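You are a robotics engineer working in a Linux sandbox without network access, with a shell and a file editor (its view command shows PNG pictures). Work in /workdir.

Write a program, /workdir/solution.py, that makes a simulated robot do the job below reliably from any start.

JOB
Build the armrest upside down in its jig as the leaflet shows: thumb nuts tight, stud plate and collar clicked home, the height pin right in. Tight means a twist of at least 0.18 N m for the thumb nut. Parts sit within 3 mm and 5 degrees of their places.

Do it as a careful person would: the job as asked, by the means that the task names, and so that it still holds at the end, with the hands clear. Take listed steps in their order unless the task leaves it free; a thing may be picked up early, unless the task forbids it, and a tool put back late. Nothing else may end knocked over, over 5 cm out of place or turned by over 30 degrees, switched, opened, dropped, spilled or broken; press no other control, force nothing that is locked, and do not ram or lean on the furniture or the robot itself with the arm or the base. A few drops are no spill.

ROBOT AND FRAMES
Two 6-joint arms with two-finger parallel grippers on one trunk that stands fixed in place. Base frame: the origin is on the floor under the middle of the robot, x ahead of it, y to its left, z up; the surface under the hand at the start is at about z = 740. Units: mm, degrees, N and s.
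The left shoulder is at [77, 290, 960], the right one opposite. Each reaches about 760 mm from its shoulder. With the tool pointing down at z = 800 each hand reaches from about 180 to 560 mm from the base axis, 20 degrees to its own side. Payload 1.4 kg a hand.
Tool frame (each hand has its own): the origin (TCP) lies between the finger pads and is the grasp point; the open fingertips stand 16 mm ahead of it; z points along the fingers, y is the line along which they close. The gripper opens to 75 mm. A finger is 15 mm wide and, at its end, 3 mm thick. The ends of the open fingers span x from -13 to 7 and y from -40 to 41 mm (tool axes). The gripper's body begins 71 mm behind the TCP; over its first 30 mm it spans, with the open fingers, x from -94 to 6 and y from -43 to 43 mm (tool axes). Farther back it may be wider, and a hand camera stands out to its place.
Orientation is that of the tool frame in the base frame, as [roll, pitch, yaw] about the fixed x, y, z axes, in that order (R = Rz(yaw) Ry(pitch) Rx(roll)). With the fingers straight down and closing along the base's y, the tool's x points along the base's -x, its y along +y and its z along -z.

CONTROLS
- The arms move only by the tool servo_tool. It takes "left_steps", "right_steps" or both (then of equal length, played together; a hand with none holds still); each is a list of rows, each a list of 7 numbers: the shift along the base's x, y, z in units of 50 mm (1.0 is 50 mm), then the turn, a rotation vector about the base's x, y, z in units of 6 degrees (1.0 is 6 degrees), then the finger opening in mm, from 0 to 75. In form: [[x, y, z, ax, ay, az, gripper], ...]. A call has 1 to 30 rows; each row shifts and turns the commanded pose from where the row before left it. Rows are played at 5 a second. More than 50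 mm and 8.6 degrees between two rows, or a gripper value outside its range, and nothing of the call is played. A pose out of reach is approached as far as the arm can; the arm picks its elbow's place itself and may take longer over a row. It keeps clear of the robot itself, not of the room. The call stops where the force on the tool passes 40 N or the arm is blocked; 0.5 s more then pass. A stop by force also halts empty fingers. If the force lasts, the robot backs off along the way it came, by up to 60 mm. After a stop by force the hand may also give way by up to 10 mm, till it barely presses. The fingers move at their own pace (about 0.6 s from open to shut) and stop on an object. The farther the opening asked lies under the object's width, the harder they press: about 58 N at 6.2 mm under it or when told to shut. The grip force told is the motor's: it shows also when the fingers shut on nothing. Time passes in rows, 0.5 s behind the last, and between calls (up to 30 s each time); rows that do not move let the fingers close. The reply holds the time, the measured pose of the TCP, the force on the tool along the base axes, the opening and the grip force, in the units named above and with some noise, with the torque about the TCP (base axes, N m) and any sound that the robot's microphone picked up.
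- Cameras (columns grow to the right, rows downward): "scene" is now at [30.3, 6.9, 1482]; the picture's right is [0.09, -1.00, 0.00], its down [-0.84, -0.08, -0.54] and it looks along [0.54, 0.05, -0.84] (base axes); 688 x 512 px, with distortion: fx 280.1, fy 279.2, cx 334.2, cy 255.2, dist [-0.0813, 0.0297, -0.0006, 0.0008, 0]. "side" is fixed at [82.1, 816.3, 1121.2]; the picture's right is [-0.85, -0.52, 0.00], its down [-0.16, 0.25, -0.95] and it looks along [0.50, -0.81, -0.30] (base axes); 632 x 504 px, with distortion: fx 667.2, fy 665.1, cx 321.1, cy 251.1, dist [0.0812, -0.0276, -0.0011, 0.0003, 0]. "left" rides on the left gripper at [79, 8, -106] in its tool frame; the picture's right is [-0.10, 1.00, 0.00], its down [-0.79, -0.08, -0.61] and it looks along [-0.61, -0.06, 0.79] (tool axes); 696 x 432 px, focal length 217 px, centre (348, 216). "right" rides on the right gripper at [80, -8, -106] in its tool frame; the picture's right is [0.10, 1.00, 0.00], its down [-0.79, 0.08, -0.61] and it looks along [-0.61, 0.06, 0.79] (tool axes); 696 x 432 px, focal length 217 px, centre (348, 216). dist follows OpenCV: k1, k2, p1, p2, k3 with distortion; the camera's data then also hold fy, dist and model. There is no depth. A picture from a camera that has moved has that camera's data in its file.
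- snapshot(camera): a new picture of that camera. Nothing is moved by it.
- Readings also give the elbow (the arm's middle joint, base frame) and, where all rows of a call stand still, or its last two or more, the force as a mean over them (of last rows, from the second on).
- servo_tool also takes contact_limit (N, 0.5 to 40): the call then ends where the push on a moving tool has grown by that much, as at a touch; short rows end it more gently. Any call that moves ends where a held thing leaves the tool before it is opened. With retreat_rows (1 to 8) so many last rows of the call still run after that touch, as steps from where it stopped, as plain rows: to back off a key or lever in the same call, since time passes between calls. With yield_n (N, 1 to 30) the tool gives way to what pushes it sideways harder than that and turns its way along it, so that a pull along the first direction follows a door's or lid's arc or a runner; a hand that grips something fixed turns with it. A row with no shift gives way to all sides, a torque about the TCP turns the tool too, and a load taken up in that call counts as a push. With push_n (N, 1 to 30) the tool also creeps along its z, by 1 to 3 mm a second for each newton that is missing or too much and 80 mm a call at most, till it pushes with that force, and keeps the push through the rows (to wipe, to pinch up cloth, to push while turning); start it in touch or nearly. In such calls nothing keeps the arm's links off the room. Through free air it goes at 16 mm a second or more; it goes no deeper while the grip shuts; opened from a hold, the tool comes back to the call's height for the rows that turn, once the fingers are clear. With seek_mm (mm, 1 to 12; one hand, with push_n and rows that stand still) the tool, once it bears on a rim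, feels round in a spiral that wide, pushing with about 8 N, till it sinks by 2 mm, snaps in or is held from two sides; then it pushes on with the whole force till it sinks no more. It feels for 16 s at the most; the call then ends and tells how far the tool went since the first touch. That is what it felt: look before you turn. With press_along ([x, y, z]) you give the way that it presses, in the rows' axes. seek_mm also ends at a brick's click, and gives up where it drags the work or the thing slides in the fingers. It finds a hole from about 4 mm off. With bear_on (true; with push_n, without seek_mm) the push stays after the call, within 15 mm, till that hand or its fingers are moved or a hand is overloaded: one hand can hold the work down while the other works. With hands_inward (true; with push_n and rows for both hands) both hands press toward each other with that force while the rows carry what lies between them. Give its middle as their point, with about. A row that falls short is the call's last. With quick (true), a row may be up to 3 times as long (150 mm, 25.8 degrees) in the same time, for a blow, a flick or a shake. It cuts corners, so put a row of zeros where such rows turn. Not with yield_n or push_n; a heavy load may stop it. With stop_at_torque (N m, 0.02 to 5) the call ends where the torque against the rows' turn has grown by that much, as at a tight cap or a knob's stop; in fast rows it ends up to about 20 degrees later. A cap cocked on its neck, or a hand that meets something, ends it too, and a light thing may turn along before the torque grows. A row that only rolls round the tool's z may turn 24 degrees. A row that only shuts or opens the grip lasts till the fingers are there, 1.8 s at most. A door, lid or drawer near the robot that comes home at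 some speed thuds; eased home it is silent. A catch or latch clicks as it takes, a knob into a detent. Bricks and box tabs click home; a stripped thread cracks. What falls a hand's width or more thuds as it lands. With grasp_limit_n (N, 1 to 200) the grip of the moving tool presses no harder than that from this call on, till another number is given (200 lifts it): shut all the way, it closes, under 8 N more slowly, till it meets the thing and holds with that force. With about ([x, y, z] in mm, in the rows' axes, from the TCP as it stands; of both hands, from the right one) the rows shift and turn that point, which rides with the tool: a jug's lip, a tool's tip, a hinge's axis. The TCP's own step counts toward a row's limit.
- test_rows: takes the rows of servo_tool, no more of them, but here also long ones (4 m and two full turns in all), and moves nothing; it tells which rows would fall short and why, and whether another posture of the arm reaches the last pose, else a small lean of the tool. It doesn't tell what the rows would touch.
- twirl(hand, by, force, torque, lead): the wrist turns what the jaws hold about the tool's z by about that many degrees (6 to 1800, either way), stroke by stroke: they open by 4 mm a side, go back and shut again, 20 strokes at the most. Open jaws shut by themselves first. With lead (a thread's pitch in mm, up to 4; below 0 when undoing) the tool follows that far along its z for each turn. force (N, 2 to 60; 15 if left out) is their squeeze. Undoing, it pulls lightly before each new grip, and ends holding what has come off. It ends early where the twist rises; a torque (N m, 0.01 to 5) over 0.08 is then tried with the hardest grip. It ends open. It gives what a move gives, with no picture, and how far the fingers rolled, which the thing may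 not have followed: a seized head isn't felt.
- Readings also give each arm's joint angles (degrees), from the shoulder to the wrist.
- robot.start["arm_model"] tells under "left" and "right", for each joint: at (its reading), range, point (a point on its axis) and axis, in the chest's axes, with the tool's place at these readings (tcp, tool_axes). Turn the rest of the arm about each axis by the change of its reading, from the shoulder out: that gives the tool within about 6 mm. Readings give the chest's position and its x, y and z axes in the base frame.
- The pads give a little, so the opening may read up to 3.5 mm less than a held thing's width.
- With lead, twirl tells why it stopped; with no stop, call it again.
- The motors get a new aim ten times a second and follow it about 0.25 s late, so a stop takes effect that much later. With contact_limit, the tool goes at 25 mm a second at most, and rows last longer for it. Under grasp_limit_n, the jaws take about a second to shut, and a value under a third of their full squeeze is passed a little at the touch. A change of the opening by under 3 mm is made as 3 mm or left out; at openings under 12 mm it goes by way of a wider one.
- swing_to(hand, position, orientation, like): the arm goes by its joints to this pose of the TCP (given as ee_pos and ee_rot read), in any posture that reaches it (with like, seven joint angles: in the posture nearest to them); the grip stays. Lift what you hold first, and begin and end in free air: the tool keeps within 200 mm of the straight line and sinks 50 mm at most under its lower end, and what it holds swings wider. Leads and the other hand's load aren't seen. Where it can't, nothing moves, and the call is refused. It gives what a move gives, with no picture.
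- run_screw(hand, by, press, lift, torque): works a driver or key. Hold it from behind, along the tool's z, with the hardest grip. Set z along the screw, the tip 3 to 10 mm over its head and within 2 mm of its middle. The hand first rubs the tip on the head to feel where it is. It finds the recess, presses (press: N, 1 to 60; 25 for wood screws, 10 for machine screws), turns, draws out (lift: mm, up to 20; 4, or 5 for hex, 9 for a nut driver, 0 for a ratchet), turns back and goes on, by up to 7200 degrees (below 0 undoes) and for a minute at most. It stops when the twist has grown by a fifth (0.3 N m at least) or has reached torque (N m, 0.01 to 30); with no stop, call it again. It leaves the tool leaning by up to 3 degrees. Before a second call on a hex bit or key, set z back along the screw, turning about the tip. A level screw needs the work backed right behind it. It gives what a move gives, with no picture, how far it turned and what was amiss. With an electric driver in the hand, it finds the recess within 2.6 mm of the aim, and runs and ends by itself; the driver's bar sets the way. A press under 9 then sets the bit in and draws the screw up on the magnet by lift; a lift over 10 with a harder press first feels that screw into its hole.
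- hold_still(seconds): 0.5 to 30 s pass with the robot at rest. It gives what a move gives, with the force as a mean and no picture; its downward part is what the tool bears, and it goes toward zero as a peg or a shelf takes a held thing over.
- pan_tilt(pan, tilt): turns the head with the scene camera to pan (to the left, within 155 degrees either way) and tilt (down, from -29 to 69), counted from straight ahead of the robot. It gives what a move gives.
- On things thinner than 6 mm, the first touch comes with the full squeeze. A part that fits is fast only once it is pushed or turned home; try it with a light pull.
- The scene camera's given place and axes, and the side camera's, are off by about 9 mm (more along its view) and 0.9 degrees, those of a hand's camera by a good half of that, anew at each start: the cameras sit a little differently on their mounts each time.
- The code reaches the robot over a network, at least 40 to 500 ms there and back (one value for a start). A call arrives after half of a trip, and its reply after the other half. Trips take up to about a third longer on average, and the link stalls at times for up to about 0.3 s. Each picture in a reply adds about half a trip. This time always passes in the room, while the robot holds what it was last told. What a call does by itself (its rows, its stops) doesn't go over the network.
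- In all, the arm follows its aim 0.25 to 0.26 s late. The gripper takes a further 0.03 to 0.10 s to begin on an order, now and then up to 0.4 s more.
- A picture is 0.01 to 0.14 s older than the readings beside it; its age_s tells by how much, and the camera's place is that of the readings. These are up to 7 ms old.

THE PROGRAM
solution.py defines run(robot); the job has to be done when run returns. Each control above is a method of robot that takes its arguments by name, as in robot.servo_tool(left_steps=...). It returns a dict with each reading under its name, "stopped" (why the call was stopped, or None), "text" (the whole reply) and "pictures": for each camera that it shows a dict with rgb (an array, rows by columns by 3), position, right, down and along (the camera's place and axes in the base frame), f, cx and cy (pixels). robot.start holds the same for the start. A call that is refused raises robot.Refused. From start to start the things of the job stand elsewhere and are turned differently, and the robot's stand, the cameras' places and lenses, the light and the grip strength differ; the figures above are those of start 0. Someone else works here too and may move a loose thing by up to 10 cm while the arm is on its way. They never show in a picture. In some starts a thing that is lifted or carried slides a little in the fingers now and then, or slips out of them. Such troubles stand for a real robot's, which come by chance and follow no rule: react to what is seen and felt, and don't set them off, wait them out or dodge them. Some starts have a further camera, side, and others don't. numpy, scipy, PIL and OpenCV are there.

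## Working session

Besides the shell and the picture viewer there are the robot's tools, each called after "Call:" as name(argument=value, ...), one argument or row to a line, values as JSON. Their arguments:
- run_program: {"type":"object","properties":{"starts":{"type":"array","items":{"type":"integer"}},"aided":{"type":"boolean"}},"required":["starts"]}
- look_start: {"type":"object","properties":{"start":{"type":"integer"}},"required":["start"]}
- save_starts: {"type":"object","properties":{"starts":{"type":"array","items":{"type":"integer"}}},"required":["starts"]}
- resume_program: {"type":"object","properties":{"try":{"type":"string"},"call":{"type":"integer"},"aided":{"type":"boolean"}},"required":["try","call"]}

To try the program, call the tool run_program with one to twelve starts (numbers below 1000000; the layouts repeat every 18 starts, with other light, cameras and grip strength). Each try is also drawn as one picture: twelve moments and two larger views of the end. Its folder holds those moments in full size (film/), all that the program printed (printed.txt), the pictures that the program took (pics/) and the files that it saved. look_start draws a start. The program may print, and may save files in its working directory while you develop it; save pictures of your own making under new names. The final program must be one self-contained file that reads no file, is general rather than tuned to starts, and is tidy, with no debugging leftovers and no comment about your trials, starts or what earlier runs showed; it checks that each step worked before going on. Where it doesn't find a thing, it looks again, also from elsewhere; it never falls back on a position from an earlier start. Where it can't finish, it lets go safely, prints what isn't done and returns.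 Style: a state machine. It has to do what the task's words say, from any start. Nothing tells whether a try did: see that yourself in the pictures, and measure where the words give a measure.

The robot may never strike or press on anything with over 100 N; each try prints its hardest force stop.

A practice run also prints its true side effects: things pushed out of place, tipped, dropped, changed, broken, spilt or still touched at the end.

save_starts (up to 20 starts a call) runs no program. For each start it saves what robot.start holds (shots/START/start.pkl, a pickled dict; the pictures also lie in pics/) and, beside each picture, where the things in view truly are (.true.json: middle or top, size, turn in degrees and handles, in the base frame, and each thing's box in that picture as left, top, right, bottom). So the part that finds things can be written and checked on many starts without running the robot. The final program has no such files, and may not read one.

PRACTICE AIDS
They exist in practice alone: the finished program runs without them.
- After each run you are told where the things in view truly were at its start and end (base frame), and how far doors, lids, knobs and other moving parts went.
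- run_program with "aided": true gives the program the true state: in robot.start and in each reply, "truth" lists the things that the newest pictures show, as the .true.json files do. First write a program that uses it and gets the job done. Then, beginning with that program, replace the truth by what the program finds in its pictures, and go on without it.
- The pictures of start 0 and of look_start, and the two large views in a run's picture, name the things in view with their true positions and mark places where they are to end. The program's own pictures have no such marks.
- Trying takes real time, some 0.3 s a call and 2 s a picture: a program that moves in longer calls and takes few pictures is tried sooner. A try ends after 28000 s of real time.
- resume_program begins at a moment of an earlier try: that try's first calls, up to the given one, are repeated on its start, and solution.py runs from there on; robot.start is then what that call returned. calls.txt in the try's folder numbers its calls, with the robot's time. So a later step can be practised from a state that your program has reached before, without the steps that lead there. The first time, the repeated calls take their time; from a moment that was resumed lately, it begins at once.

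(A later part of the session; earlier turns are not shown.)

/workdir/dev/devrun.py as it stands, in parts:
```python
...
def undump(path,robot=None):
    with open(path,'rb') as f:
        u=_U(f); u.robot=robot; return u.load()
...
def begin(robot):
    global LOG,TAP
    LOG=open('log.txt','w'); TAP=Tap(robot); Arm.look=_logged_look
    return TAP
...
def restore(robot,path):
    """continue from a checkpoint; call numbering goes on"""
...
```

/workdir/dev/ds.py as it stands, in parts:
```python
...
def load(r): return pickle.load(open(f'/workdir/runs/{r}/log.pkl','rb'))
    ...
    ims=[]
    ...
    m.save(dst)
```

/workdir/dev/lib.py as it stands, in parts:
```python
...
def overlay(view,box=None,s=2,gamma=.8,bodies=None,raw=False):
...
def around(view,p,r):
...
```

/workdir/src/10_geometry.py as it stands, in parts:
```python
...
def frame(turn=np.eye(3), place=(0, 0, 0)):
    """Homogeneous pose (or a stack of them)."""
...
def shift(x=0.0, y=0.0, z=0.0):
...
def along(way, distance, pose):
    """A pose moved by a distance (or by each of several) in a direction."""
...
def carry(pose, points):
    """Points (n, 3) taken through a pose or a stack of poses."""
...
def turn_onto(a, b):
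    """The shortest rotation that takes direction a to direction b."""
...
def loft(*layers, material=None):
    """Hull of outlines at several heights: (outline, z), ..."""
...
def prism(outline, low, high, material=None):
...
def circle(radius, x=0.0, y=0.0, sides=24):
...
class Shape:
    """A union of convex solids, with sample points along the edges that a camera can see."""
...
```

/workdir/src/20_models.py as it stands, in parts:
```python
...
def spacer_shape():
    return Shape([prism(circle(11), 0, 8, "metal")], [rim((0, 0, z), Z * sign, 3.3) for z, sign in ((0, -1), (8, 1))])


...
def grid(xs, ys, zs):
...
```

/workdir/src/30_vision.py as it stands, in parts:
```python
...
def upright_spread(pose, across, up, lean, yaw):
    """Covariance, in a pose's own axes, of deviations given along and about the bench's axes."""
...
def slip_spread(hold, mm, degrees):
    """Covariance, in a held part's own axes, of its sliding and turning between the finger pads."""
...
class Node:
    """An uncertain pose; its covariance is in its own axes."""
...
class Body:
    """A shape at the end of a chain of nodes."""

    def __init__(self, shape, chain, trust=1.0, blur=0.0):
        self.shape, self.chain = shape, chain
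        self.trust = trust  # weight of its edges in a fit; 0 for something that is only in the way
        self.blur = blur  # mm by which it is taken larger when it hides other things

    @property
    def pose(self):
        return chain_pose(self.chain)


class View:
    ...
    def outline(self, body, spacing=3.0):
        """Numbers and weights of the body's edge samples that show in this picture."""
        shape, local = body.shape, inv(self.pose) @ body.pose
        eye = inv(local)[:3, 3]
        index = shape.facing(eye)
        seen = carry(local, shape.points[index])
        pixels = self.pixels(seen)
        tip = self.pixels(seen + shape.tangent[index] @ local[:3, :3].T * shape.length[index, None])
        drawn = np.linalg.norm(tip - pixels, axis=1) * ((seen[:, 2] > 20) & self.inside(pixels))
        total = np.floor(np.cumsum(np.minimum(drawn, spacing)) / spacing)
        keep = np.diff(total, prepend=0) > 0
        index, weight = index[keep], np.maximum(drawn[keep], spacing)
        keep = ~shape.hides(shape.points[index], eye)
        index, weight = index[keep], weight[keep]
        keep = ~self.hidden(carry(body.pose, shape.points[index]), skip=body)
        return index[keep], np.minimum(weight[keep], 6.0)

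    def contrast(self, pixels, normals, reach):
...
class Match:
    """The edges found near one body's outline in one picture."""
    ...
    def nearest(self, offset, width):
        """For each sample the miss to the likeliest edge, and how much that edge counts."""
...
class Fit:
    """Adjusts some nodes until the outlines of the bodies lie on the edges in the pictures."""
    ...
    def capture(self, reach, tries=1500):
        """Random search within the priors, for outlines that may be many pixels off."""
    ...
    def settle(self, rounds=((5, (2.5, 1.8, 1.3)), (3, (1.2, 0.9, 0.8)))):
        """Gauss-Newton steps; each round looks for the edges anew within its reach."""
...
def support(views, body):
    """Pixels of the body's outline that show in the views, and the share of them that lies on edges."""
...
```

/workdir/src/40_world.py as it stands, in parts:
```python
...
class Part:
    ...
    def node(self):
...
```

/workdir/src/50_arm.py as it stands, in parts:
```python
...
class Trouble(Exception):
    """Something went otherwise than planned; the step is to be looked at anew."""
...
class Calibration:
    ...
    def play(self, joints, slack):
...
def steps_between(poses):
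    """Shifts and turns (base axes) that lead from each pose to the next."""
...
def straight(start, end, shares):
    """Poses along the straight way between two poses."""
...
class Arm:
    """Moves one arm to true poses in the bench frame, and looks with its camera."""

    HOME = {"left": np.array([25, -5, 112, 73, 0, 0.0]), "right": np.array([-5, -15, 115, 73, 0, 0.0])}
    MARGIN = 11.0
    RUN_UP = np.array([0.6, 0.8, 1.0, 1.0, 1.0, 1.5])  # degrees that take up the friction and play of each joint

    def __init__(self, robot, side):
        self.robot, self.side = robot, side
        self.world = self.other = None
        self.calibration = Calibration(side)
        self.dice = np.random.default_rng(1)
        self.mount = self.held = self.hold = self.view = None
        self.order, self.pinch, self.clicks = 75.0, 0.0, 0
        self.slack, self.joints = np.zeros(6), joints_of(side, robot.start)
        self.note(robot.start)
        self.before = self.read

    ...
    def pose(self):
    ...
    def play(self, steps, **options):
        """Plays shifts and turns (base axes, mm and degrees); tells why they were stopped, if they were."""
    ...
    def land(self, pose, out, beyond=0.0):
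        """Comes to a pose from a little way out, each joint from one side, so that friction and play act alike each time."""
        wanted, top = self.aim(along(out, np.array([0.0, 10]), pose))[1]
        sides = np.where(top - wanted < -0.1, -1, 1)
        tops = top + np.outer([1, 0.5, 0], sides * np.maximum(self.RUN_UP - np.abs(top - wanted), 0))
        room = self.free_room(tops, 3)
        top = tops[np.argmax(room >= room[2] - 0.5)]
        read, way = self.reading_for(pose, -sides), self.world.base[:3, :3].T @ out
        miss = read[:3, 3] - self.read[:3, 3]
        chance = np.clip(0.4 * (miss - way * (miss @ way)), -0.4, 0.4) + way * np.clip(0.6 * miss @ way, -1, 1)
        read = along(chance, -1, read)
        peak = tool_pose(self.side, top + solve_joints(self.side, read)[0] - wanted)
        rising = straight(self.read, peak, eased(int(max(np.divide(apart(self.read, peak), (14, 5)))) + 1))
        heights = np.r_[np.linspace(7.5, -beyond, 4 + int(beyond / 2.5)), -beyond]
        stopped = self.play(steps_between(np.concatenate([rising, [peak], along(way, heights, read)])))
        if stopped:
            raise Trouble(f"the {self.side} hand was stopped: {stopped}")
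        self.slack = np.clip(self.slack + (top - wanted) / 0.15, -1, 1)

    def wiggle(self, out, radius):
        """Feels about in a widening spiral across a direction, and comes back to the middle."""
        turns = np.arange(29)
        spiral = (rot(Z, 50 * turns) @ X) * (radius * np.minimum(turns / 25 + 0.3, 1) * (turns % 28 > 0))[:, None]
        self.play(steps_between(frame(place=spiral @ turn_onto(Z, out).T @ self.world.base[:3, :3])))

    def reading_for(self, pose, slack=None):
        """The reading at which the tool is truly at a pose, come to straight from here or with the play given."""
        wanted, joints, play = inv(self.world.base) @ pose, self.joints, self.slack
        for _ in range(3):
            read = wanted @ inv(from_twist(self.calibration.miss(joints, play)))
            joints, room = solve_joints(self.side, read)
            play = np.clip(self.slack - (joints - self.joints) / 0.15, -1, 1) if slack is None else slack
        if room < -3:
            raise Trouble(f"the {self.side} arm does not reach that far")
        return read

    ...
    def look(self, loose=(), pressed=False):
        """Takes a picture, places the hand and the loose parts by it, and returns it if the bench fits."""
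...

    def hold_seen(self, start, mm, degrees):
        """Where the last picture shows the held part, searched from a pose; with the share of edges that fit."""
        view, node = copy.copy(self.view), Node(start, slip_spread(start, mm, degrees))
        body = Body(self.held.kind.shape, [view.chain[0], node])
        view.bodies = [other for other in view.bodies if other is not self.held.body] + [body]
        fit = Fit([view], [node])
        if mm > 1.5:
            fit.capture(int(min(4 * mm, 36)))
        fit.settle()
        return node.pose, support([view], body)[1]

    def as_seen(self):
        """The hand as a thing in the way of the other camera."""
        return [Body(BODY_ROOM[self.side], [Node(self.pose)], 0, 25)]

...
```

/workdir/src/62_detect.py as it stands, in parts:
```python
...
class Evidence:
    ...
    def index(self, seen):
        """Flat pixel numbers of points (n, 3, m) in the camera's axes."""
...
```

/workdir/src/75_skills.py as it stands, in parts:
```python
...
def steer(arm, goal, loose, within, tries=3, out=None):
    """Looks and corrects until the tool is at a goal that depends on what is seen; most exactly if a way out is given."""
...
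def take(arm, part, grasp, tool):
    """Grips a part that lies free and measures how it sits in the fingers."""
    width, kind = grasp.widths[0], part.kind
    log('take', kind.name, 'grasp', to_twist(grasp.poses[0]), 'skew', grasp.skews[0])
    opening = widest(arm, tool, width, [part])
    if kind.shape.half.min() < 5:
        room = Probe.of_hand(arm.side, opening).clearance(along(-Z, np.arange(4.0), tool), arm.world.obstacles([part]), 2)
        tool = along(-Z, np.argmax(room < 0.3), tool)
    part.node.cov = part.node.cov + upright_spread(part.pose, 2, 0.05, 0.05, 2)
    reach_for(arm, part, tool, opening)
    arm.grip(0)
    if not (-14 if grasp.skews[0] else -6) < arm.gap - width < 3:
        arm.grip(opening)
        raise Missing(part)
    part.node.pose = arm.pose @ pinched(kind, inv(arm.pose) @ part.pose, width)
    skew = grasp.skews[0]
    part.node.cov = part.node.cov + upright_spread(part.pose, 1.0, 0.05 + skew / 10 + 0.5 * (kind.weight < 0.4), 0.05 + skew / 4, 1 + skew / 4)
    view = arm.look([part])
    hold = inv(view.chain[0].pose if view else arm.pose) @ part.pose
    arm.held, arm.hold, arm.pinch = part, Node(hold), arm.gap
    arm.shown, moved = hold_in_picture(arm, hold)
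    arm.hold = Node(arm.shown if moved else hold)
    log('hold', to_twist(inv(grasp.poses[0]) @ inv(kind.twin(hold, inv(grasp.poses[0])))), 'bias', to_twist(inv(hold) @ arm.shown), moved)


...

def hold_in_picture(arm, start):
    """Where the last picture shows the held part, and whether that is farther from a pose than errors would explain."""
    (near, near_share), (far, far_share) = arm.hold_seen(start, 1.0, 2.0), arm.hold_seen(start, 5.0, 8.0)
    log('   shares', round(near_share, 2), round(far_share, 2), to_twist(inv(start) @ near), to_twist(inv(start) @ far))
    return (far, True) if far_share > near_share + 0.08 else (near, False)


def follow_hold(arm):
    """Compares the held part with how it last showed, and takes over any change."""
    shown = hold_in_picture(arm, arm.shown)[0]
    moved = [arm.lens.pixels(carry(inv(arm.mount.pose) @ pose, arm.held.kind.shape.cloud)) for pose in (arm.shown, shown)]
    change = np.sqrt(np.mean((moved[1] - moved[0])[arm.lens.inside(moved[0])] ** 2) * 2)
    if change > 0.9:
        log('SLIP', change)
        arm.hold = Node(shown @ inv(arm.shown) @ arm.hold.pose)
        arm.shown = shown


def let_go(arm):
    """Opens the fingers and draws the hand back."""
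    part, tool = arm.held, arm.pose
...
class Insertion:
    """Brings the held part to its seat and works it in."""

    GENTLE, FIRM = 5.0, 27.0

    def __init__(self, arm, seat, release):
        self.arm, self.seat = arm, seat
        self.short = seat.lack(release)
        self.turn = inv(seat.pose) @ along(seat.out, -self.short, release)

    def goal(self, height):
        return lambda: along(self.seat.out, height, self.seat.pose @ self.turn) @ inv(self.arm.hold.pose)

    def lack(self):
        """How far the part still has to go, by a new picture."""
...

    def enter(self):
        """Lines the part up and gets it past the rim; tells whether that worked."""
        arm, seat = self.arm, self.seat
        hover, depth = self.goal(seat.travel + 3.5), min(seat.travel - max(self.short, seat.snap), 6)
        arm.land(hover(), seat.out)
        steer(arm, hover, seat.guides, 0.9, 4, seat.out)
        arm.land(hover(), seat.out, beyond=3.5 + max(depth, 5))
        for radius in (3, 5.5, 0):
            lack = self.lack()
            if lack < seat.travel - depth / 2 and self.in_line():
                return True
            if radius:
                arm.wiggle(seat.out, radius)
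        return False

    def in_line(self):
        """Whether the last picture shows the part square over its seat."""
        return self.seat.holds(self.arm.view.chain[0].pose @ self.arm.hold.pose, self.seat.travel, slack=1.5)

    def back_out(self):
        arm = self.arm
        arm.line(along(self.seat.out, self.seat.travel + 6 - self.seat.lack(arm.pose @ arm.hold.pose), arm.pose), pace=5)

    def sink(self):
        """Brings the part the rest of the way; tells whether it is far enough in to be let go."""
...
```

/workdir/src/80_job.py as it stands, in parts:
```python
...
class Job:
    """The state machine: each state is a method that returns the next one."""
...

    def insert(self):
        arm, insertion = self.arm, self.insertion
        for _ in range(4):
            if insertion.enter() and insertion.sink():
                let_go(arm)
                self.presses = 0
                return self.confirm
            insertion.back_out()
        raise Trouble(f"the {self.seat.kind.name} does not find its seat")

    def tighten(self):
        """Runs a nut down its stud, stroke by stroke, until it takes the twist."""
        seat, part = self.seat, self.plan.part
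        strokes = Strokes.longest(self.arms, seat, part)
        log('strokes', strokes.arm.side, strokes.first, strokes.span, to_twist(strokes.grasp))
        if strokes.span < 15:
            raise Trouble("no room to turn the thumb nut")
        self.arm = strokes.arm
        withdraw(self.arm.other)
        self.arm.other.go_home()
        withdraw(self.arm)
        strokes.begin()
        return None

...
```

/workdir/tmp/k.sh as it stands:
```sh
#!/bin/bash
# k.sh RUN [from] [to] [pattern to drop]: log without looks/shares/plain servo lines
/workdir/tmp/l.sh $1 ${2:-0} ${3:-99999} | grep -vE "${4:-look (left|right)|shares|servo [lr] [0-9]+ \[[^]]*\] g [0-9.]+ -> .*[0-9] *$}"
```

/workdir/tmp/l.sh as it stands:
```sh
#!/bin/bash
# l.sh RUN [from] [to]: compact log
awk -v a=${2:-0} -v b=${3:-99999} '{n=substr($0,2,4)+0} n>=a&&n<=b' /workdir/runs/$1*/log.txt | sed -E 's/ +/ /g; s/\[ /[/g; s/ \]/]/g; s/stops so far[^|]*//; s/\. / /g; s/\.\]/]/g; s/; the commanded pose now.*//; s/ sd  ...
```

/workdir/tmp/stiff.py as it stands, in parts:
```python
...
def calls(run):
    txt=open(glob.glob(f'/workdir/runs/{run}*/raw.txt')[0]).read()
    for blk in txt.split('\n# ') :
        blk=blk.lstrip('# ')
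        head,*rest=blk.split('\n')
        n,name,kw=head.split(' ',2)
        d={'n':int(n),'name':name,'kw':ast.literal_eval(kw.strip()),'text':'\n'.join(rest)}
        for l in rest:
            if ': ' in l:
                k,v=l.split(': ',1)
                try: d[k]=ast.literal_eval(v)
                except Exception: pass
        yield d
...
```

```bash
cd /workdir; python - <<'EOF'
p='src/50_arm.py'; s=open(p).read()
s=s.replace("self.reading_for(pose, -sides)","self.reading_for(pose, sides)")
s=s.replace("""        stopped = self.play(steps_between(np.concatenate([rising, [peak], along(way, heights, read)])))""",
"""        falling = straight(peak, along(way, heights[0], read), np.arange(self.SLOW) / self.SLOW)
        stopped = self.play(steps_between(np.concatenate([rising, falling, along(way, heights, read)])))""")
s=s.replace("    MARGIN = 11.0\n","    MARGIN = 11.0\n    SLOW = 1\n    CH = 1\n")
s=s.replace("read = along(chance, -1, read)","read = along(chance, -self.CH, read)")
open(p,'w').write(s)
EOF
cat > solution.py <<'EOF'
import sys; sys.path.insert(0,'/workdir/dev')
from devrun import *
def run(robot):
    robot=begin(robot)
    job,state=restore(robot,'/workdir/runs/025_start13/cp/0235_*')
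    arm=job.arm; ins=job.insertion; seat=job.seat
    dice=np.random.default_rng(0)
    for name,ru,slow,ch in (('a',[.6,.8,1,1,1,1.5],1,1),('b',[.6,.8,1.2,1.8,1.8,1.8],1,1),('c',[.6,.8,1.2,1.8,1.8,1.8],4,1),('d',[.6,1,1.8,2.5,2.5,2.5],6,1),('e',[.6,.8,1,1,1,1.5],4,1)):
        Arm.RUN_UP=np.array(ru); Arm.SLOW=slow; Arm.CH=ch; E=[];R=[]
        for k in range(11):
            off=dice.normal(size=3)*[1.2,1.2,0]
            goal=frame(place=off)@ins.goal(seat.travel+4.5)()
            arm.land(goal,Z); pred=arm.pose[:3,3]; arm.look(); E.append(arm.view.chain[0].pose[:3,3]-goal[:3,3]); R.append(arm.view.chain[0].pose[:3,3]-pred)
        E=np.array(E[1:]); R=np.array(R[1:])
        print(name,'mean',E.mean(0),'sd',E.std(0),'pred sd',R.std(0))
EOF
true
```

```text
(no output)
```

Call:
resume_program(
  try="025_start13",
  call=235,
  aided=true,
)

```text
start 13: the program ran to its end; ended at 629 s after 110 calls; force stops 0; side effects: ar column is still touched; picture: runs/026_start13/film.png
truly, at the start (base frame, mm): arm pad middle [612.0, -7.0, 753.0], turned -85.0 degrees; glide strip middle [608.0, 275.0, 760.0], turned -91.0 degrees; arm column middle [513.0, 273.0, 796.0], turned 96.0 degrees; spacer middle [535.0, -269.0, 752.0], turned -131.0 degrees; slide liner middle [562.0, -207.0, 768.0], turned 7.0 degrees; spacer middle [487.0, -227.0, 752.0], turned 1.0 degrees; slide liner middle [432.0, -218.0, 768.0], turned 88.0 degrees; seat bracket middle [655.0, -305.0, 767.0], turned -166.0 degrees; height pin middle [593.0, -275.0, 770.0], turned -90.0 degrees; stud plate middle [428.0, 273.0, 772.0], turned -90.0 degrees; thumb nut middle [413.0, -315.0, 760.0], turned -90.0 degrees; thumb nut middle [413.0, -375.0, 760.0], turned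 -90.0 degrees; column collar middle [494.0, -335.0, 759.0], turned -85.0 degrees; lever paddle middle [473.0, 574.0, 768.0], turned 90.0 degrees; height lever middle [413.0, 595.0, 771.0], turned 180.0 degrees; spring guide middle [543.0, 500.0, 756.0], turned -90.0 degrees
truly, at the end (base frame, mm): arm pad middle [508.0, 0.0, 765.0], turned -90.0 degrees; glide strip middle [508.0, 1.0, 792.0], turned -89.0 degrees; arm column middle [507.0, 0.0, 873.0], turned 91.0 degrees; spacer middle [535.0, -269.0, 752.0], turned -131.0 degrees; slide liner middle [562.0, -207.0, 768.0], turned 7.0 degrees; spacer middle [487.0, -227.0, 752.0], turned 1.0 degrees; slide liner middle [432.0, -218.0, 768.0], turned 88.0 degrees; seat bracket middle [655.0, -305.0, 767.0], turned -166.0 degrees; height pin middle [593.0, -275.0, 770.0], turned -90.0 degrees; stud plate middle [508.0, 0.0, 796.0], turned -89.0 degrees; thumb nut middle [413.0, -315.0, 760.0], turned -90.0 degrees; thumb nut middle [413.0, -375.0, 760.0], turned -90.0 degrees; column collar middle [494.0, -335.0, 759.0], turned -85.0 degrees; leaflet middle [808.0, -1.0, 873.0], turned -93.0 degrees
a mean [-0.05  0.12  0.02] sd [0.53 0.63 1.28] pred sd [0.21 0.18 0.24]
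b mean [-0.06  0.    0.12] sd [0.82 0.51 0.84] pred sd [0.14 0.14 0.22]
c mean [-0.25  0.31  0.02] sd [0.61 0.5  2.26] pred sd [0.12 0.28 0.41]
d mean [ 0.22 -0.36  0.4 ] sd [0.59 0.56 1.1 ] pred sd [0.18 0.26 0.27]
e mean [-0.11 -0.09 -0.12] sd [0.53 0.23 0.61] pred sd [0.17 0.21 0.21]
```

```bash
cd /workdir; W=170 tmp/k.sh 025_start1/ 470 660 2>/dev/null | head -3; ls -d runs/025*; awk '{n=substr($0,2,4)+0} n>=484&&n<=660' runs/025_start1/log.txt | sed -E 's/ +/ /g; s/\[ /[/g; s/ \]/]/g' | grep -v "look \|shares\|servo" | cut -c1-170 | head -60
```

```text
runs/025_start1
runs/025_start13
[484 763 138] steer [-0.64 1.5 3.27] [-0.08 -0.02 -0.23]
[484 763 138] at [-0.64 1.5 3.27]
[486 764 138] hold [-1. -0.29 -1.42 0.01 0.06 0.] bias [-0.01 0.06 -0.02 0.09 0.02 0.] False
[488 766 139] == STATE deliver spacer
[492 775 139] steer [-0.86 -1.9 -3.61] [1.16 -0.04 -0.06]
[492 775 139] == STATE insert spacer
[495 780 139] steer [-1.34 0.82 1.56] [0.1 -0.03 -0.3]
[497 782 140] SLIP 3.0252430548798057
[497 782 140] steer [1.16 0.91 4.04] [-0.41 -6.42 -0.1]
[499 785 140] steer [-1.53 1.07 -0.13] [0.05 -0.12 -0.05]
[501 788 140] steer [0.27 1.98 1.69] [-0.2 0.32 -0.29]
[503 790 141] lack [1.21 0.18 15.54 -0.17 -0.23 0.] [([509.0, 115.0, 806.0], -72.0, 0), ([507.0, -12.0, 825.0], 115.0, 6)]
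[505 797 141] lack [2.72 -1.66 16.01 0.01 -1.03 -0.] [([509.0, 115.0, 806.0], -72.0, 0), ([509.0, -11.0, 825.0], 115.0, 7)]
[507 804 141] lack [1.31 -1.91 15.34 -0.23 -0.85 0.] [([509.0, 115.0, 806.0], -72.0, 0), ([510.0, -12.0, 825.0], 115.0, 6)]
[511 810 142] steer [0.32 1.49 2.01] [-0.3 0.03 -0.32]
[513 812 142] steer [0.94 2.91 2.52] [-0.13 0.11 -0.32]
[515 814 142] steer [-1.19 1.96 2.09] [-0.11 -0.08 -0.45]
[517 817 142] steer [-0.24 0.98 3.17] [-0.01 -0.19 -0.15]
[519 820 143] lack [2.62 0.03 15.87 -0.42 -0.09 -0.] [([509.0, 115.0, 806.0], -72.0, 0), ([508.0, -11.0, 825.0], 115.0, 5)]
[521 826 143] lack [3.25 -0.38 16.52 -0.45 -1.02 -0.] [([509.0, 115.0, 806.0], -72.0, 0), ([508.0, -10.0, 825.0], 115.0, 6)]
[523 833 143] lack [0.06 -1.18 15.17 -0.37 -0.82 -0.] [([509.0, 115.0, 806.0], -72.0, 0), ([509.0, -13.0, 825.0], 115.0, 5)]
[527 839 144] steer [-0.19 1.79 1.34] [-0.02 0.03 -0.15]
[529 841 144] steer [-0.66 2.42 2.26] [-0.15 -0.17 -0.38]
[531 844 144] steer [0.26 0.94 3.36] [-0.45 0.2 -0.11]
[533 846 145] steer [-2.58 2.15 0.94] [0.33 -0.11 -0.34]
[535 849 145] lack [2.24 -0.67 15.91 -0.21 -0.38 -0.] [([509.0, 115.0, 806.0], -72.0, 0), ([508.0, -11.0, 825.0], 116.0, 5)]
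[537 856 145] lack [2.78 -2.52 15.45 -0.59 -1.47 -0.] [([509.0, 116.0, 806.0], -72.0, 0), ([510.0, -10.0, 825.0], 116.0, 6)]
[539 862 146] lack [0.07 -1.11 15.1 -0.2 -1.12 -0.] [([509.0, 116.0, 806.0], -72.0, 0), ([509.0, -13.0, 824.0], 116.0, 5)]
[543 868 146] steer [-0.77 3.33 2.94] [-0.54 -0.43 -0.53]
[545 871 146] steer [-0.72 1.32 1.43] [0.23 0.12 -0.17]
[547 873 147] steer [-1.97 1.16 1.29] [0. -0.1 -0.07]
[549 876 147] steer [0.05 3.64 2.92] [-0.46 0.11 -0.58]
[551 879 147] lack [1.16 -0.01 15.47 0.51 -1.03 -0.] [([509.0, 116.0, 806.0], -72.0, 0), ([508.0, -12.0, 824.0], 116.0, 4)]
[553 885 148] lack [2.07 -0.94 15.74 -0.01 -1.19 -0.] [([509.0, 116.0, 806.0], -72.0, 0), ([509.0, -11.0, 825.0], 116.0, 4)]
[555 892 148] lack [0.72 -1.64 15.31 -0.2 -0.75 0.] [([508.0, 116.0, 806.0], -72.0, 0), ([509.0, -12.0, 824.0], 116.0, 4)]
[556 894 148] TROUBLE the spacer does not find its seat
[556 894 148] == STATE recover spacer
[559 896 148] == STATE lay spacer
[559 896 154] lay 12.564919833181477 [-160. -105. 0. 0. 0. 20.]
[562 910 154] SLIP 1.5021226932025313
[562 910 154] steer [1.22 0.53 -5.1] [-1.12 -0.9 0.16]
[564 911 154] steer [0.18 0.71 0.26] [-0.06 -0.01 -0.22]
[569 917 154] laid 0.75 [-158.64 -106.46 0. 0. 0. 20.21] [([508.0, 116.0, 806.0], -72.0, 0), ([349.0, -57.0, 744.0], -43.0, 0)]
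[569 917 154] == STATE choose spacer
[569 917 156] == STATE pick spacer
[569 917 156] pick cost 4.632473939067563
[569 917 156] take spacer grasp [1.91 0. 18.83 -0. -170. -0.] skew 0
[569 917 156] reach spacer right open 40.0 way [0.07 -0.06 1.] 40.0
[572 925 156] steer [1.95 -0.03 1.48] [0.79 -0.02 -0.36]
[575 927 157] support spacer 158 0.47
[575 927 157] steer [-0.06 -0.85 0.13] [0.28 -0.04 0.2]
[577 930 157] support spacer 164 0.5
[577 930 157] steer [0.17 0.46 1.32] [-0.26 0.43 0.02]
[581 934 158] steer [1.23 -1.94 1.26] [0.19 -0.46 0.39]
[583 937 158] steer [2.37 -1.64 1.5] [-0.29 -0.18 -0.02]
[583 937 158] at [2.37 -1.64 1.5]
[585 938 158] hold [-3.21 -0.8 0.18 0.01 0.2 0.] bias [-0.08 0.14 -0.18 0.05 0.04 0.] False
[587 940 159] SLIP 1.1533097389158176
[587 940 159] == STATE deliver spacer
[590 945 159] steer [-3.69 -0.55 -3.83] [0.65 -0.01 0.25]
```

```bash
cd /workdir; cat tmp/c.py | head -40; awk '{n=substr($0,2,4)+0} n>=484&&n<=503' runs/025_start1/log.txt | sed -E 's/ +/ /g; s/\[ /[/g; s/ \]/]/g' | grep "shares" | cut -c1-170; grep "take spacer" runs/025_start1/log.txt
```

```text
import sys,glob; sys.path.insert(0,'dev')
from lib import *
# c.py run scale gamma n:x0,y0,x1,y1[:o] ...
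run=glob.glob(f'runs/{sys.argv[1]}*')[0]; s=float(sys.argv[2]); g=float(sys.argv[3]); ims=[]
for a in sys.argv[4:]:
    a=a.split(':'); v=undump(f'{run}/views/{int(a[0]):04d}.pkl')
    im=overlay(v,eval(a[1]),s,gamma=g,raw=len(a)<3).copy(); cv2.putText(im,a[0],(4,14),0,.5,(255,255,0),1); ims.append(im)
H=max(i.shape[0] for i in ims)
cv2.imwrite('tmp/a.png',np.hstack([cv2.copyMakeBorder(i,0,H-i.shape[0],0,4,0) for i in ims])[...,::-1])
[486 764 138] shares 0.62 0.57 [-0.01 0.06 -0.02 0.09 0.02 0.] [-0.24 0.19 -0.76 -5.05 -1.28 -0.05]
[488 766 139] shares 0.56 0.6 [0.05 -0.02 -0.07 0.27 0.07 0.] [-0.66 2.58 -4.39 -0.78 -0.37 -0.]
[492 775 139] shares 0.7 0.7 [-0.03 0.19 -0.1 0.6 0.17 0.] [-0.48 1.07 -0.94 4.79 1.56 -0.03]
[495 780 139] shares 0.64 0.61 [0.02 -0.15 -0.1 0.04 0.03 -0.] [-0.8 1.48 -0.36 -0.21 0.39 -0.08]
[497 782 140] shares 0.63 0.73 [-0.09 -0.02 -0.06 0.23 0.1 -0.01] [-0.91 3.63 -2.1 6.11 1.43 0.]
[499 785 140] shares 0.66 0.74 [-0.04 -0.1 -0.16 0.03 0.03 -0.] [-0.47 0.76 -3.39 0.82 0.34 -0.01]
[501 788 140] shares 0.66 0.68 [-0.07 0.02 -0.06 0.22 0.08 -0.] [-0.42 0.73 -3.14 0.54 0.26 -0.01]
[503 790 141] shares 0.66 0.73 [-0.06 -0.06 -0.12 0.07 0.04 -0.] [-0.5 0.61 -3.15 -0.12 0.16 -0.01]
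[ 435    689   125] take spacer grasp [  5.5    0.    19.53 173.87   0.   -46.59] skew 0
[ 471    747   136] take spacer grasp [  -1.91   -0.     18.83 -179.32   -0.    -15.69] skew 0
[ 569    917   156] take spacer grasp [   1.91    0.     18.83   -0.   -170.     -0.  ] skew 0
[ 662   1073   176] take spacer grasp [  -1.91   -0.     18.83 -179.32   -0.    -15.69] skew 0
[ 756   1216   197] take spacer grasp [   1.91    0.     18.83   -0.   -170.     -0.  ] skew 0
[ 859   1362   218] take spacer grasp [   1.91    0.     18.83   -0.   -170.     -0.  ] skew 0
```

```bash
cd /workdir; mv runs/025_start13 runs/025b_start13; timeout 100 python tmp/c.py 025_start1 4 0.7 486:310,170,410,260 488:310,170,410,260 497:310,170,410,260 ; cp tmp/a.png tmp/b.png;  timeout 100 python tmp/c.py 025_start1 4 0.7 486:310,170,410,260:o 488:310,170,410,260:o 497:310,170,410,260:o; mv runs/025b_start13 runs/025_start13; python -c "
import cv2,numpy as np
cv2.imwrite('tmp/a.png',np.vstack([cv2.imread('tmp/b.png'),cv2.imread('tmp/a.png')]))"
```

```text
(no output)
```

View /workdir/tmp/a.png

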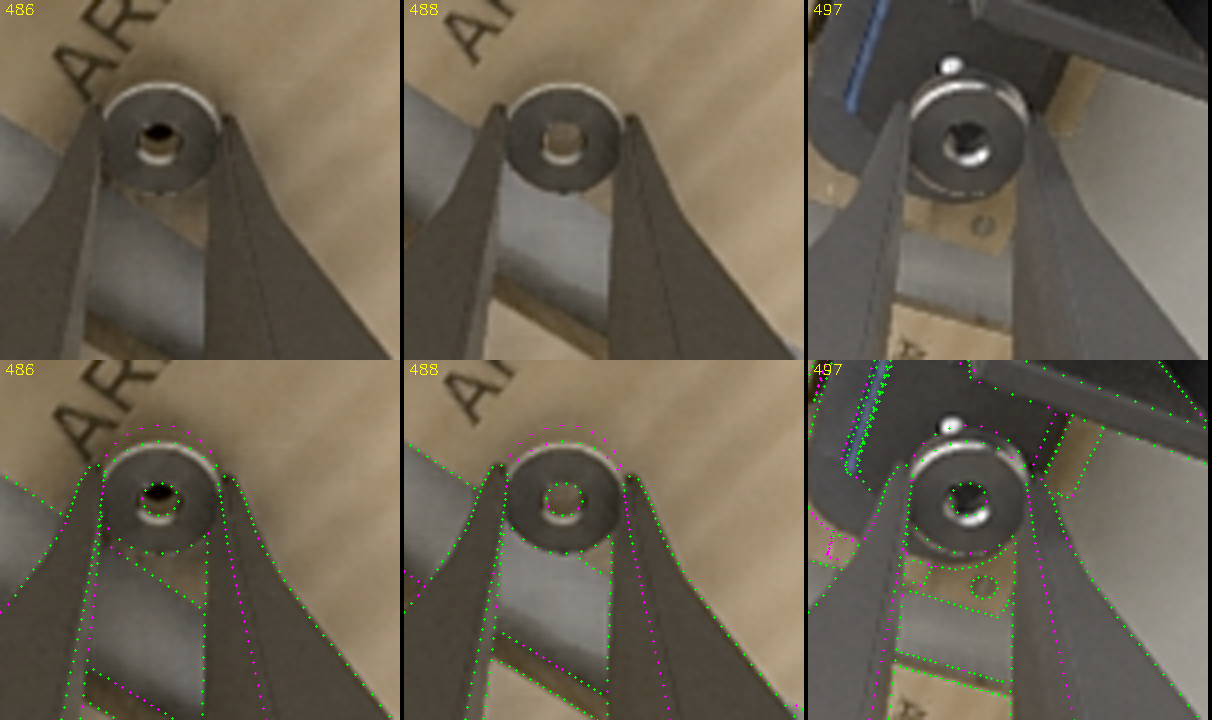

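```bash
cd /workdir; python - <<'EOF'
import json,glob
f=sorted(glob.glob('shots/1/pics/*scene*.true.json'))[0]
d=json.load(open(f)); d=d if isinstance(d,list) else d.get('things',d)
for t in d: print({k:v for k,v in t.items() if k in('name','size','centre','tilt')})
EOF
cat tmp/v.py | head -20; grep -n "def overlay" -A28 dev/lib.py
```

```text
{'name': 'arm pad', 'centre': [629.0, 59.0, 753.0], 'size': [220.0, 58.0, 26.0], 'tilt': 0}
{'name': 'glide strip', 'centre': [608.0, 325.0, 760.0], 'size': [170.0, 36.0, 8.0], 'tilt': 0}
{'name': 'arm column', 'centre': [533.0, 331.0, 796.0], 'size': [170.0, 36.0, 96.0], 'tilt': 0}
{'name': 'spacer', 'centre': [471.0, -146.0, 752.0], 'size': [22.0, 22.0, 8.0], 'tilt': 0}
{'name': 'slide liner', 'centre': [517.0, -199.0, 768.0], 'size': [28.0, 30.0, 40.0], 'tilt': 0}
{'name': 'spacer', 'centre': [518.0, -133.0, 752.0], 'size': [22.0, 22.0, 8.0], 'tilt': 0}
{'name': 'slide liner', 'centre': [616.0, -153.0, 768.0], 'size': [28.0, 30.0, 40.0], 'tilt': 0}
{'name': 'seat bracket', 'centre': [609.0, -336.0, 767.0], 'size': [38.0, 91.0, 135.0], 'tilt': 90}
{'name': 'height pin', 'centre': [593.0, -225.0, 770.0], 'size': [24.0, 24.0, 48.0], 'tilt': 90}
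{'name': 'stud plate', 'centre': [417.0, 316.0, 767.0], 'size': [178.0, 38.0, 48.0], 'tilt': 90}
{'name': 'thumb nut', 'centre': [413.0, -265.0, 760.0], 'size': [26.0, 25.0, 24.0], 'tilt': 0}
{'name': 'thumb nut', 'centre': [413.0, -325.0, 760.0], 'size': [26.0, 25.0, 24.0], 'tilt': 0}
{'name': 'column collar', 'centre': [491.0, -288.0, 759.0], 'size': [64.0, 38.0, 22.0], 'tilt': 0}
import sys,glob; sys.path.insert(0,'dev')
from lib import *
# usage: v.py run n[,n..] [scale] [x0,y0,x1,y1] [raw]
run=glob.glob(f'runs/{sys.argv[1]}*')[0]; s=float(sys.argv[3]) if len(sys.argv)>3 else 1
box=eval(sys.argv[4]) if len(sys.argv)>4 and sys.argv[4]!='-' else None
ims=[]; cv2.imwrite("tmp/a.png",np.zeros((8,8,3),np.uint8))
for n in sys.argv[2].split(','):
    v=undump(f'{run}/views/{int(n):04d}.pkl')
    for raw in ([True,False] if 'both' in sys.argv else ['raw' in sys.argv]):
        im=overlay(v,box,s,raw=raw).copy(); cv2.putText(im,n,(4,14),0,.5,(255,255,0),1); ims.append(im)
cols=max(1,min(len(ims),1500//ims[0].shape[1]))
while len(ims)%cols: ims.append(0*ims[0])
cv2.imwrite('tmp/a.png',np.vstack([np.hstack(ims[i:i+cols]) for i in range(0,len(ims),cols)])[...,::-1])
5:def overlay(view,box=None,s=2,gamma=.8,bodies=None,raw=False):
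6-    if box is None: box=(0,0,*view.size)
7-    box=[int(b) for b in box]
8-    pad=200; im=cv2.copyMakeBorder(view.rgb,pad,pad,pad,pad,cv2.BORDER_CONSTANT)
9-    im=im[max(box[1]+pad,0):box[3]+pad,max(box[0]+pad,0):box[2]+pad]
10-    if im.size==0: return np.zeros((8,8,3),np.uint8)
11-    im=(255*(im/255.)**gamma).astype(np.uint8)
12-    im=cv2.resize(im,None,fx=s,fy=s,interpolation=cv2.INTER_CUBIC)
13-    if raw: return im
14-    for b in (view.bodies if bodies is None else bodies):
15-        m=Match(view,b,3,spacing=max(1.5,5/s))
16-        if not len(m.index): continue
17-        miss,vote=m.nearest(np.zeros(len(m.index)),.8)
18-        for p,v in zip(m.pixels,vote):
19-            c=(0,255,0) if v>.4 else (255,0,255)
20-            q=((p-box[:2]+.5)*s-.5)
21-            cv2.circle(im,(int(round(q[0])),int(round(q[1]))),1 if s>=3 else 0,c,-1)
22-    return im
23-def around(view,p,r):
24-    c=view.project([p])[0]; return (c[0]-r,c[1]-r,c[0]+r,c[1]+r)
```

```bash
cd /workdir; cat > tmp/p.py <<'EOF'
import sys,glob; sys.path.insert(0,'dev')
from lib import *
# p.py kindname scale radius run:n ...   crops round the nearest body of that kind, raw above, overlay below
kind=eval(sys.argv[1]); s=float(sys.argv[2]); r=int(sys.argv[3]); cols=[]
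for a in sys.argv[4:]:
    run,ns=a.split(':'); run=glob.glob(f'runs/{run}')+glob.glob(f'runs/{run}*')
    for n in ns.split(','):
        v=undump(f'{run[0]}/views/{int(n):04d}.pkl')
        b=min((b for b in v.bodies if b.shape is kind.shape),key=lambda b:np.linalg.norm(b.pose[:3,3]-v.chain[0].pose[:3,3]))
        bx=[int(x) for x in around(v,carry(b.pose,[kind.shape.centre])[0],r)]; bx[2]=bx[0]+2*r; bx[3]=bx[1]+2*r
        im=np.vstack([overlay(v,bx,s,gamma=.7,raw=True),overlay(v,bx,s,gamma=.7,bodies=[b])]).copy(); cv2.putText(im,n,(4,14),0,.5,(255,255,0),1); cols.append(im)
cv2.imwrite('tmp/a.png',np.hstack(cols)[...,::-1])
EOF
ls runs/025_start1/views | awk -F. '$1>470&&$1<487' | tr '\n' ' '; timeout 100 python tmp/p.py SPACER 5 28 025_start1:474,480,484 025_start13:364,366
```

```text
0474.pkl 0476.pkl 0478.pkl 0480.pkl 0482.pkl 0484.pkl 0486.pkl 
```

View /workdir/tmp/a.png

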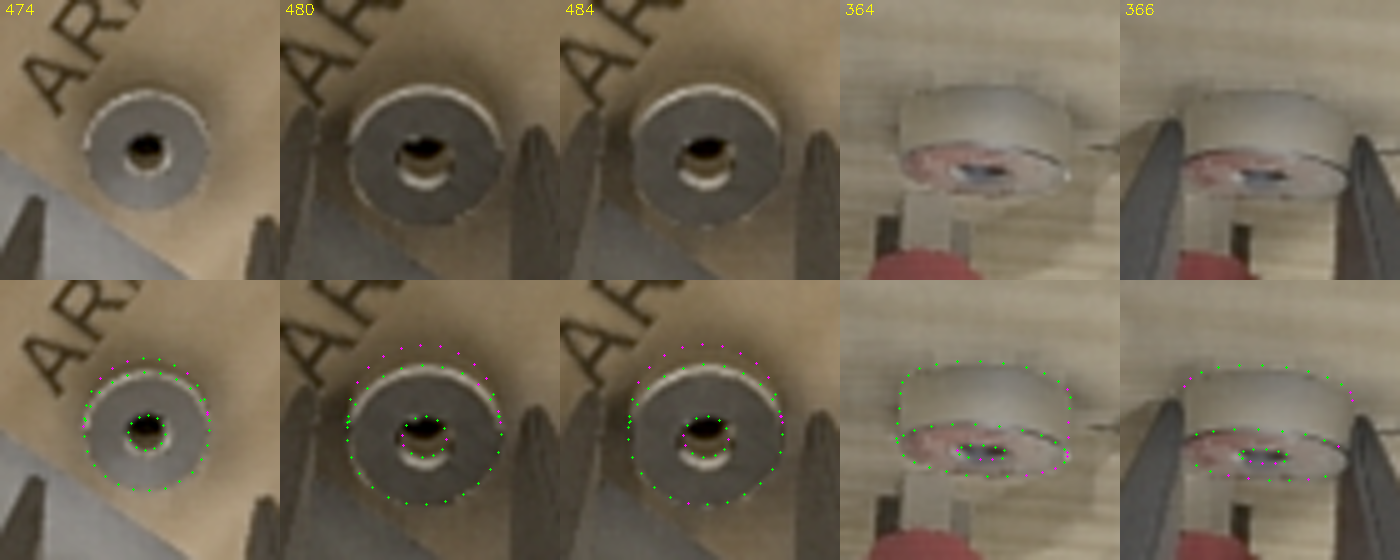

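```bash
cd /workdir; cat > tmp/sp.py <<'EOF'
import sys,glob; sys.path.insert(0,'dev')
from lib import *
L=[('025_start1',n) for n in (474,478,480,484,486,575,577,583)]+[('025_start13',n) for n in (358,364,366,392,396,398)]
V=[]
for r,n in L:
    try: V.append(undump(f'runs/{r}/views/{n:04d}.pkl'))
    except Exception as e: print('no',n)
def test(shape):
    out=[]
    for v in V:
        b=min((b for b in v.bodies if b.shape is SPACER.shape),key=lambda b:np.linalg.norm(b.pose[:3,3]-v.chain[0].pose[:3,3]))
        w=copy.copy(v); node=Node(b.pose,upright_spread(b.pose,1.5,.05,.05,1)); nb=Body(shape,[node]); w.bodies=[x for x in v.bodies if x is not b]+[nb]
        Fit([w],[node]).settle(); out.append(np.r_[support([w],nb)[1],(node.pose-b.pose)[:2,3]])
    return np.array(out)
for c in (0,.5,.8,1.1):
  for rh,zh in ((3.3,0),(3.3,.8),(3.8,0),(4.2,0)):
    s=Shape([loft((circle(11-c),0),(circle(11),c),(circle(11),8-c),(circle(11-c),8),material='metal') if c else prism(circle(11),0,8,'metal')],[rim((0,0,z),Z*sg,rh) for z,sg in((0,-1),(8,1))])
    if zh: continue
    o=test(s); print(c,rh,o[:,0].mean().round(3),o[:,0])
EOF
timeout 300 python tmp/sp.py
```

```text
0 3.3 0.625 [0.71 0.65 0.61 0.59 0.6  0.5  0.5  0.52 0.71 0.67 0.6  0.67 0.72 0.7 ]
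0 3.8 0.618 [0.66 0.61 0.54 0.57 0.55 0.56 0.55 0.58 0.7  0.66 0.63 0.63 0.69 0.7 ]
0 4.2 0.593 [0.6  0.58 0.61 0.52 0.49 0.55 0.53 0.62 0.68 0.66 0.62 0.54 0.64 0.66]
0.5 3.3 0.651 [0.68 0.65 0.6  0.59 0.58 0.64 0.57 0.59 0.65 0.66 0.64 0.69 0.76 0.81]
0.5 3.8 0.641 [0.67 0.61 0.64 0.6  0.56 0.58 0.59 0.6  0.66 0.65 0.61 0.67 0.75 0.79]
0.5 4.2 0.642 [0.67 0.62 0.65 0.61 0.59 0.57 0.6  0.62 0.64 0.64 0.59 0.64 0.74 0.8 ]
0.8 3.3 0.644 [0.7  0.73 0.65 0.65 0.63 0.69 0.59 0.54 0.55 0.52 0.56 0.71 0.77 0.73]
0.8 3.8 0.625 [0.69 0.66 0.63 0.6  0.63 0.64 0.59 0.55 0.54 0.52 0.51 0.68 0.75 0.75]
0.8 4.2 0.619 [0.68 0.67 0.62 0.63 0.6  0.61 0.58 0.56 0.53 0.53 0.49 0.66 0.72 0.77]
1.1 3.3 0.603 [0.68 0.68 0.65 0.6  0.64 0.66 0.53 0.54 0.53 0.49 0.49 0.64 0.67 0.64]
1.1 3.8 0.575 [0.66 0.62 0.62 0.58 0.56 0.61 0.57 0.52 0.52 0.47 0.46 0.6  0.63 0.64]
1.1 4.2 0.564 [0.63 0.62 0.62 0.55 0.6  0.6  0.53 0.51 0.51 0.45 0.45 0.57 0.62 0.63]
```

```bash
cd /workdir; python - <<'EOF'
p='src/20_models.py'; s=open(p).read()
s=s.replace("""    return Shape([prism(circle(11), 0, 8, "metal")], [rim((0, 0, z), Z * sign, 3.3) for z, sign in ((0, -1), (8, 1))])""",
"""    ring = loft((circle(10.4), 0), (circle(11), 0.6), (circle(11), 7.4), (circle(10.4), 8), material="metal")
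    return Shape([ring], [rim((0, 0, z), Z * sign, 3.4) for z, sign in ((0, -1), (8, 1))])""")
open(p,'w').write(s)

p='src/30_vision.py'; s=open(p).read()
s=s.replace("""        self.blur = blur  # mm by which it is taken larger when it hides other things
""","""        self.blur = blur  # mm by which it is taken larger when it hides other things
        self.emphasis = None  # a weight for each edge sample
""")
s=s.replace("""        return index[keep], np.minimum(weight[keep], 6.0)
""","""        return index[keep], np.minimum(weight[keep], 6.0) * (1 if body.emphasis is None else body.emphasis[index[keep]])
""")
s=s.replace('''    """A shape at the end of a chain of nodes."""

''','''    """A shape at the end of a chain of nodes."""

    emphasis = None  # a weight for each edge sample, if some are known to show better than others

''').replace("        self.emphasis = None  # a weight for each edge sample\n","")
open(p,'w').write(s)

p='src/50_arm.py'; s=open(p).read()
s=s.replace("    SLOW = 1\n    CH = 1\n","").replace("np.arange(self.SLOW) / self.SLOW","np.arange(4) / 4").replace("-self.CH, read","-1, read")
a=s.index("    def wiggle("); b=s.index("    def reading_for(")
s=s[:a]+s[b:]
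a=s.index("    def hold_seen("); b=s.index("    def as_seen(")
s=s[:a]+'''    def with_load(self, node):
        """The last picture with the held part at a node in the tool's frame, and that part's body."""
        view = copy.copy(self.view)
        body = Body(self.held.kind.shape, [view.chain[0], node])
        body.emphasis = self.emphasis
        view.bodies = [other for other in view.bodies if other is not self.held.body] + [body]
        return view, body

    def hold_seen(self, start, mm, degrees):
        """Where the last picture shows the held part, searched from a pose; with the share of edges that fit."""
        node = Node(start, slip_spread(start, mm, degrees))
        view, body = self.with_load(node)
        fit = Fit([view], [node])
        if mm > 1.5:
            fit.capture(int(min(4 * mm, 36)))
        fit.settle()
        return node.pose, support([view], body)[1]

    def note_edges(self):
        """Remembers which edges of the held part the camera makes out."""
        match = Match(*self.with_load(Node(self.shown)), 3, spacing=0.01)
        share = 0.35
        if self.emphasis is None:
            self.emphasis, share = np.full(len(self.held.kind.shape.points), 0.4), 0.9
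        if len(match.index):
            votes = match.nearest(np.zeros(len(match.index)), 0.8)[1]
            self.emphasis[match.index] += share * (0.05 + votes - self.emphasis[match.index])

'''+s[b:]
s=s.replace("        self.mount = self.held = self.hold = self.view = None\n","        self.mount = self.held = self.hold = self.shown = self.emphasis = self.view = None\n")
open(p,'w').write(s)

p='src/75_skills.py'; s=open(p).read()
s=s.replace("""    arm.held, arm.hold, arm.pinch = part, Node(hold), arm.gap
    arm.shown, moved = hold_in_picture(arm, hold)
    arm.hold = Node(arm.shown if moved else hold)
""","""    arm.held, arm.hold, arm.pinch, arm.emphasis = part, Node(hold), arm.gap, None
    arm.shown, moved = hold_in_picture(arm, hold, 0.15)
    arm.hold = Node(arm.shown if moved else hold)
    arm.note_edges()
""")
s=s.replace("def hold_in_picture(arm, start):","def hold_in_picture(arm, start, gain):").replace("far_share > near_share + 0.08","far_share > near_share + gain")
s=s.replace("hold_in_picture(arm, arm.shown)[0]","hold_in_picture(arm, arm.shown, 0.08)[0]")
s=s.replace("""        arm.shown = shown


def let_go""","""        arm.shown = shown
    arm.note_edges()


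def let_go""")
a=s.index("    def enter(self):"); b=s.index("    def in_line(")
s=s[:a]+'''    def work_in(self):
        """Sets the part on its seat, each time where the opening is then likeliest to be; tells whether it went in."""
        arm, seat = self.arm, self.seat
        depth = min(seat.travel - max(self.short, seat.snap), 6)
        spots = grid(*2 * [np.arange(-4, 4.1, 0.4)], 0) @ turn_onto(Z, seat.out).T
        close = np.exp(-0.5 * np.sum((spots[:, None] - spots) ** 2, 2) / 0.9 ** 2)
        odds = np.exp(-0.5 * np.sum(spots ** 2, 1) / 1.5 ** 2)
        for attempt in range(self.TRIES):
            spot = np.argmax(close @ odds)
            hover = self.goal(seat.travel + 3.5, spots[spot])
            arm.land(hover(), seat.out)
            steer(arm, hover, seat.guides, 0.9, 1 if attempt else 3, seat.out)
            arm.land(hover(), seat.out, beyond=3.5 + max(depth, 5))
            if self.lack() < seat.travel - depth / 2 and self.in_line() and self.sink():
                return True
            reached = np.linalg.norm(spots - arm.view.chain[0].pose[:3, 3] + self.goal(0)()[:3, 3], axis=1).argmin()
            odds *= (1 - 0.6 * close[spot]) * (1 - 0.6 * close[reached])
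            self.back_out()
        return False

'''+s[b:]
s=s.replace("""    def goal(self, height):
        return lambda: along(self.seat.out, height, self.seat.pose @ self.turn) @ inv(self.arm.hold.pose)
""","""    def goal(self, height, aside=(0, 0, 0)):
        return lambda: shift(*aside) @ along(self.seat.out, height, self.seat.pose @ self.turn) @ inv(self.arm.hold.pose)
""")
s=s.replace("    GENTLE, FIRM = 5.0, 27.0\n","    GENTLE, FIRM, TRIES = 5.0, 27.0, 9\n")
s=s.replace("self.seat.travel + 6 - self.seat.lack(arm.pose @ arm.hold.pose)","self.seat.travel + 10 - self.seat.lack(arm.pose @ arm.hold.pose)")
open(p,'w').write(s)

p='src/80_job.py'; s=open(p).read()
a=s.index("    def insert(self):"); b=s.index("    def tighten(")
s=s[:a]+'''    def insert(self):
        if not self.insertion.work_in():
            raise Trouble(f"the {self.seat.kind.name} does not find its seat")
        let_go(self.arm)
        self.presses = 0
        return self.confirm

'''+s[b:]
open(p,'w').write(s)
EOF
cat > solution.py <<'EOF'
import sys; sys.path.insert(0,'/workdir/dev')
from devrun import *
def run(robot):
    robot=begin(robot)
    job=Job(robot); job.run(job.locate)
EOF
python -c "import sys; sys.path.insert(0,'/workdir/dev'); from devrun import *"
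```

```text
(no output)
```

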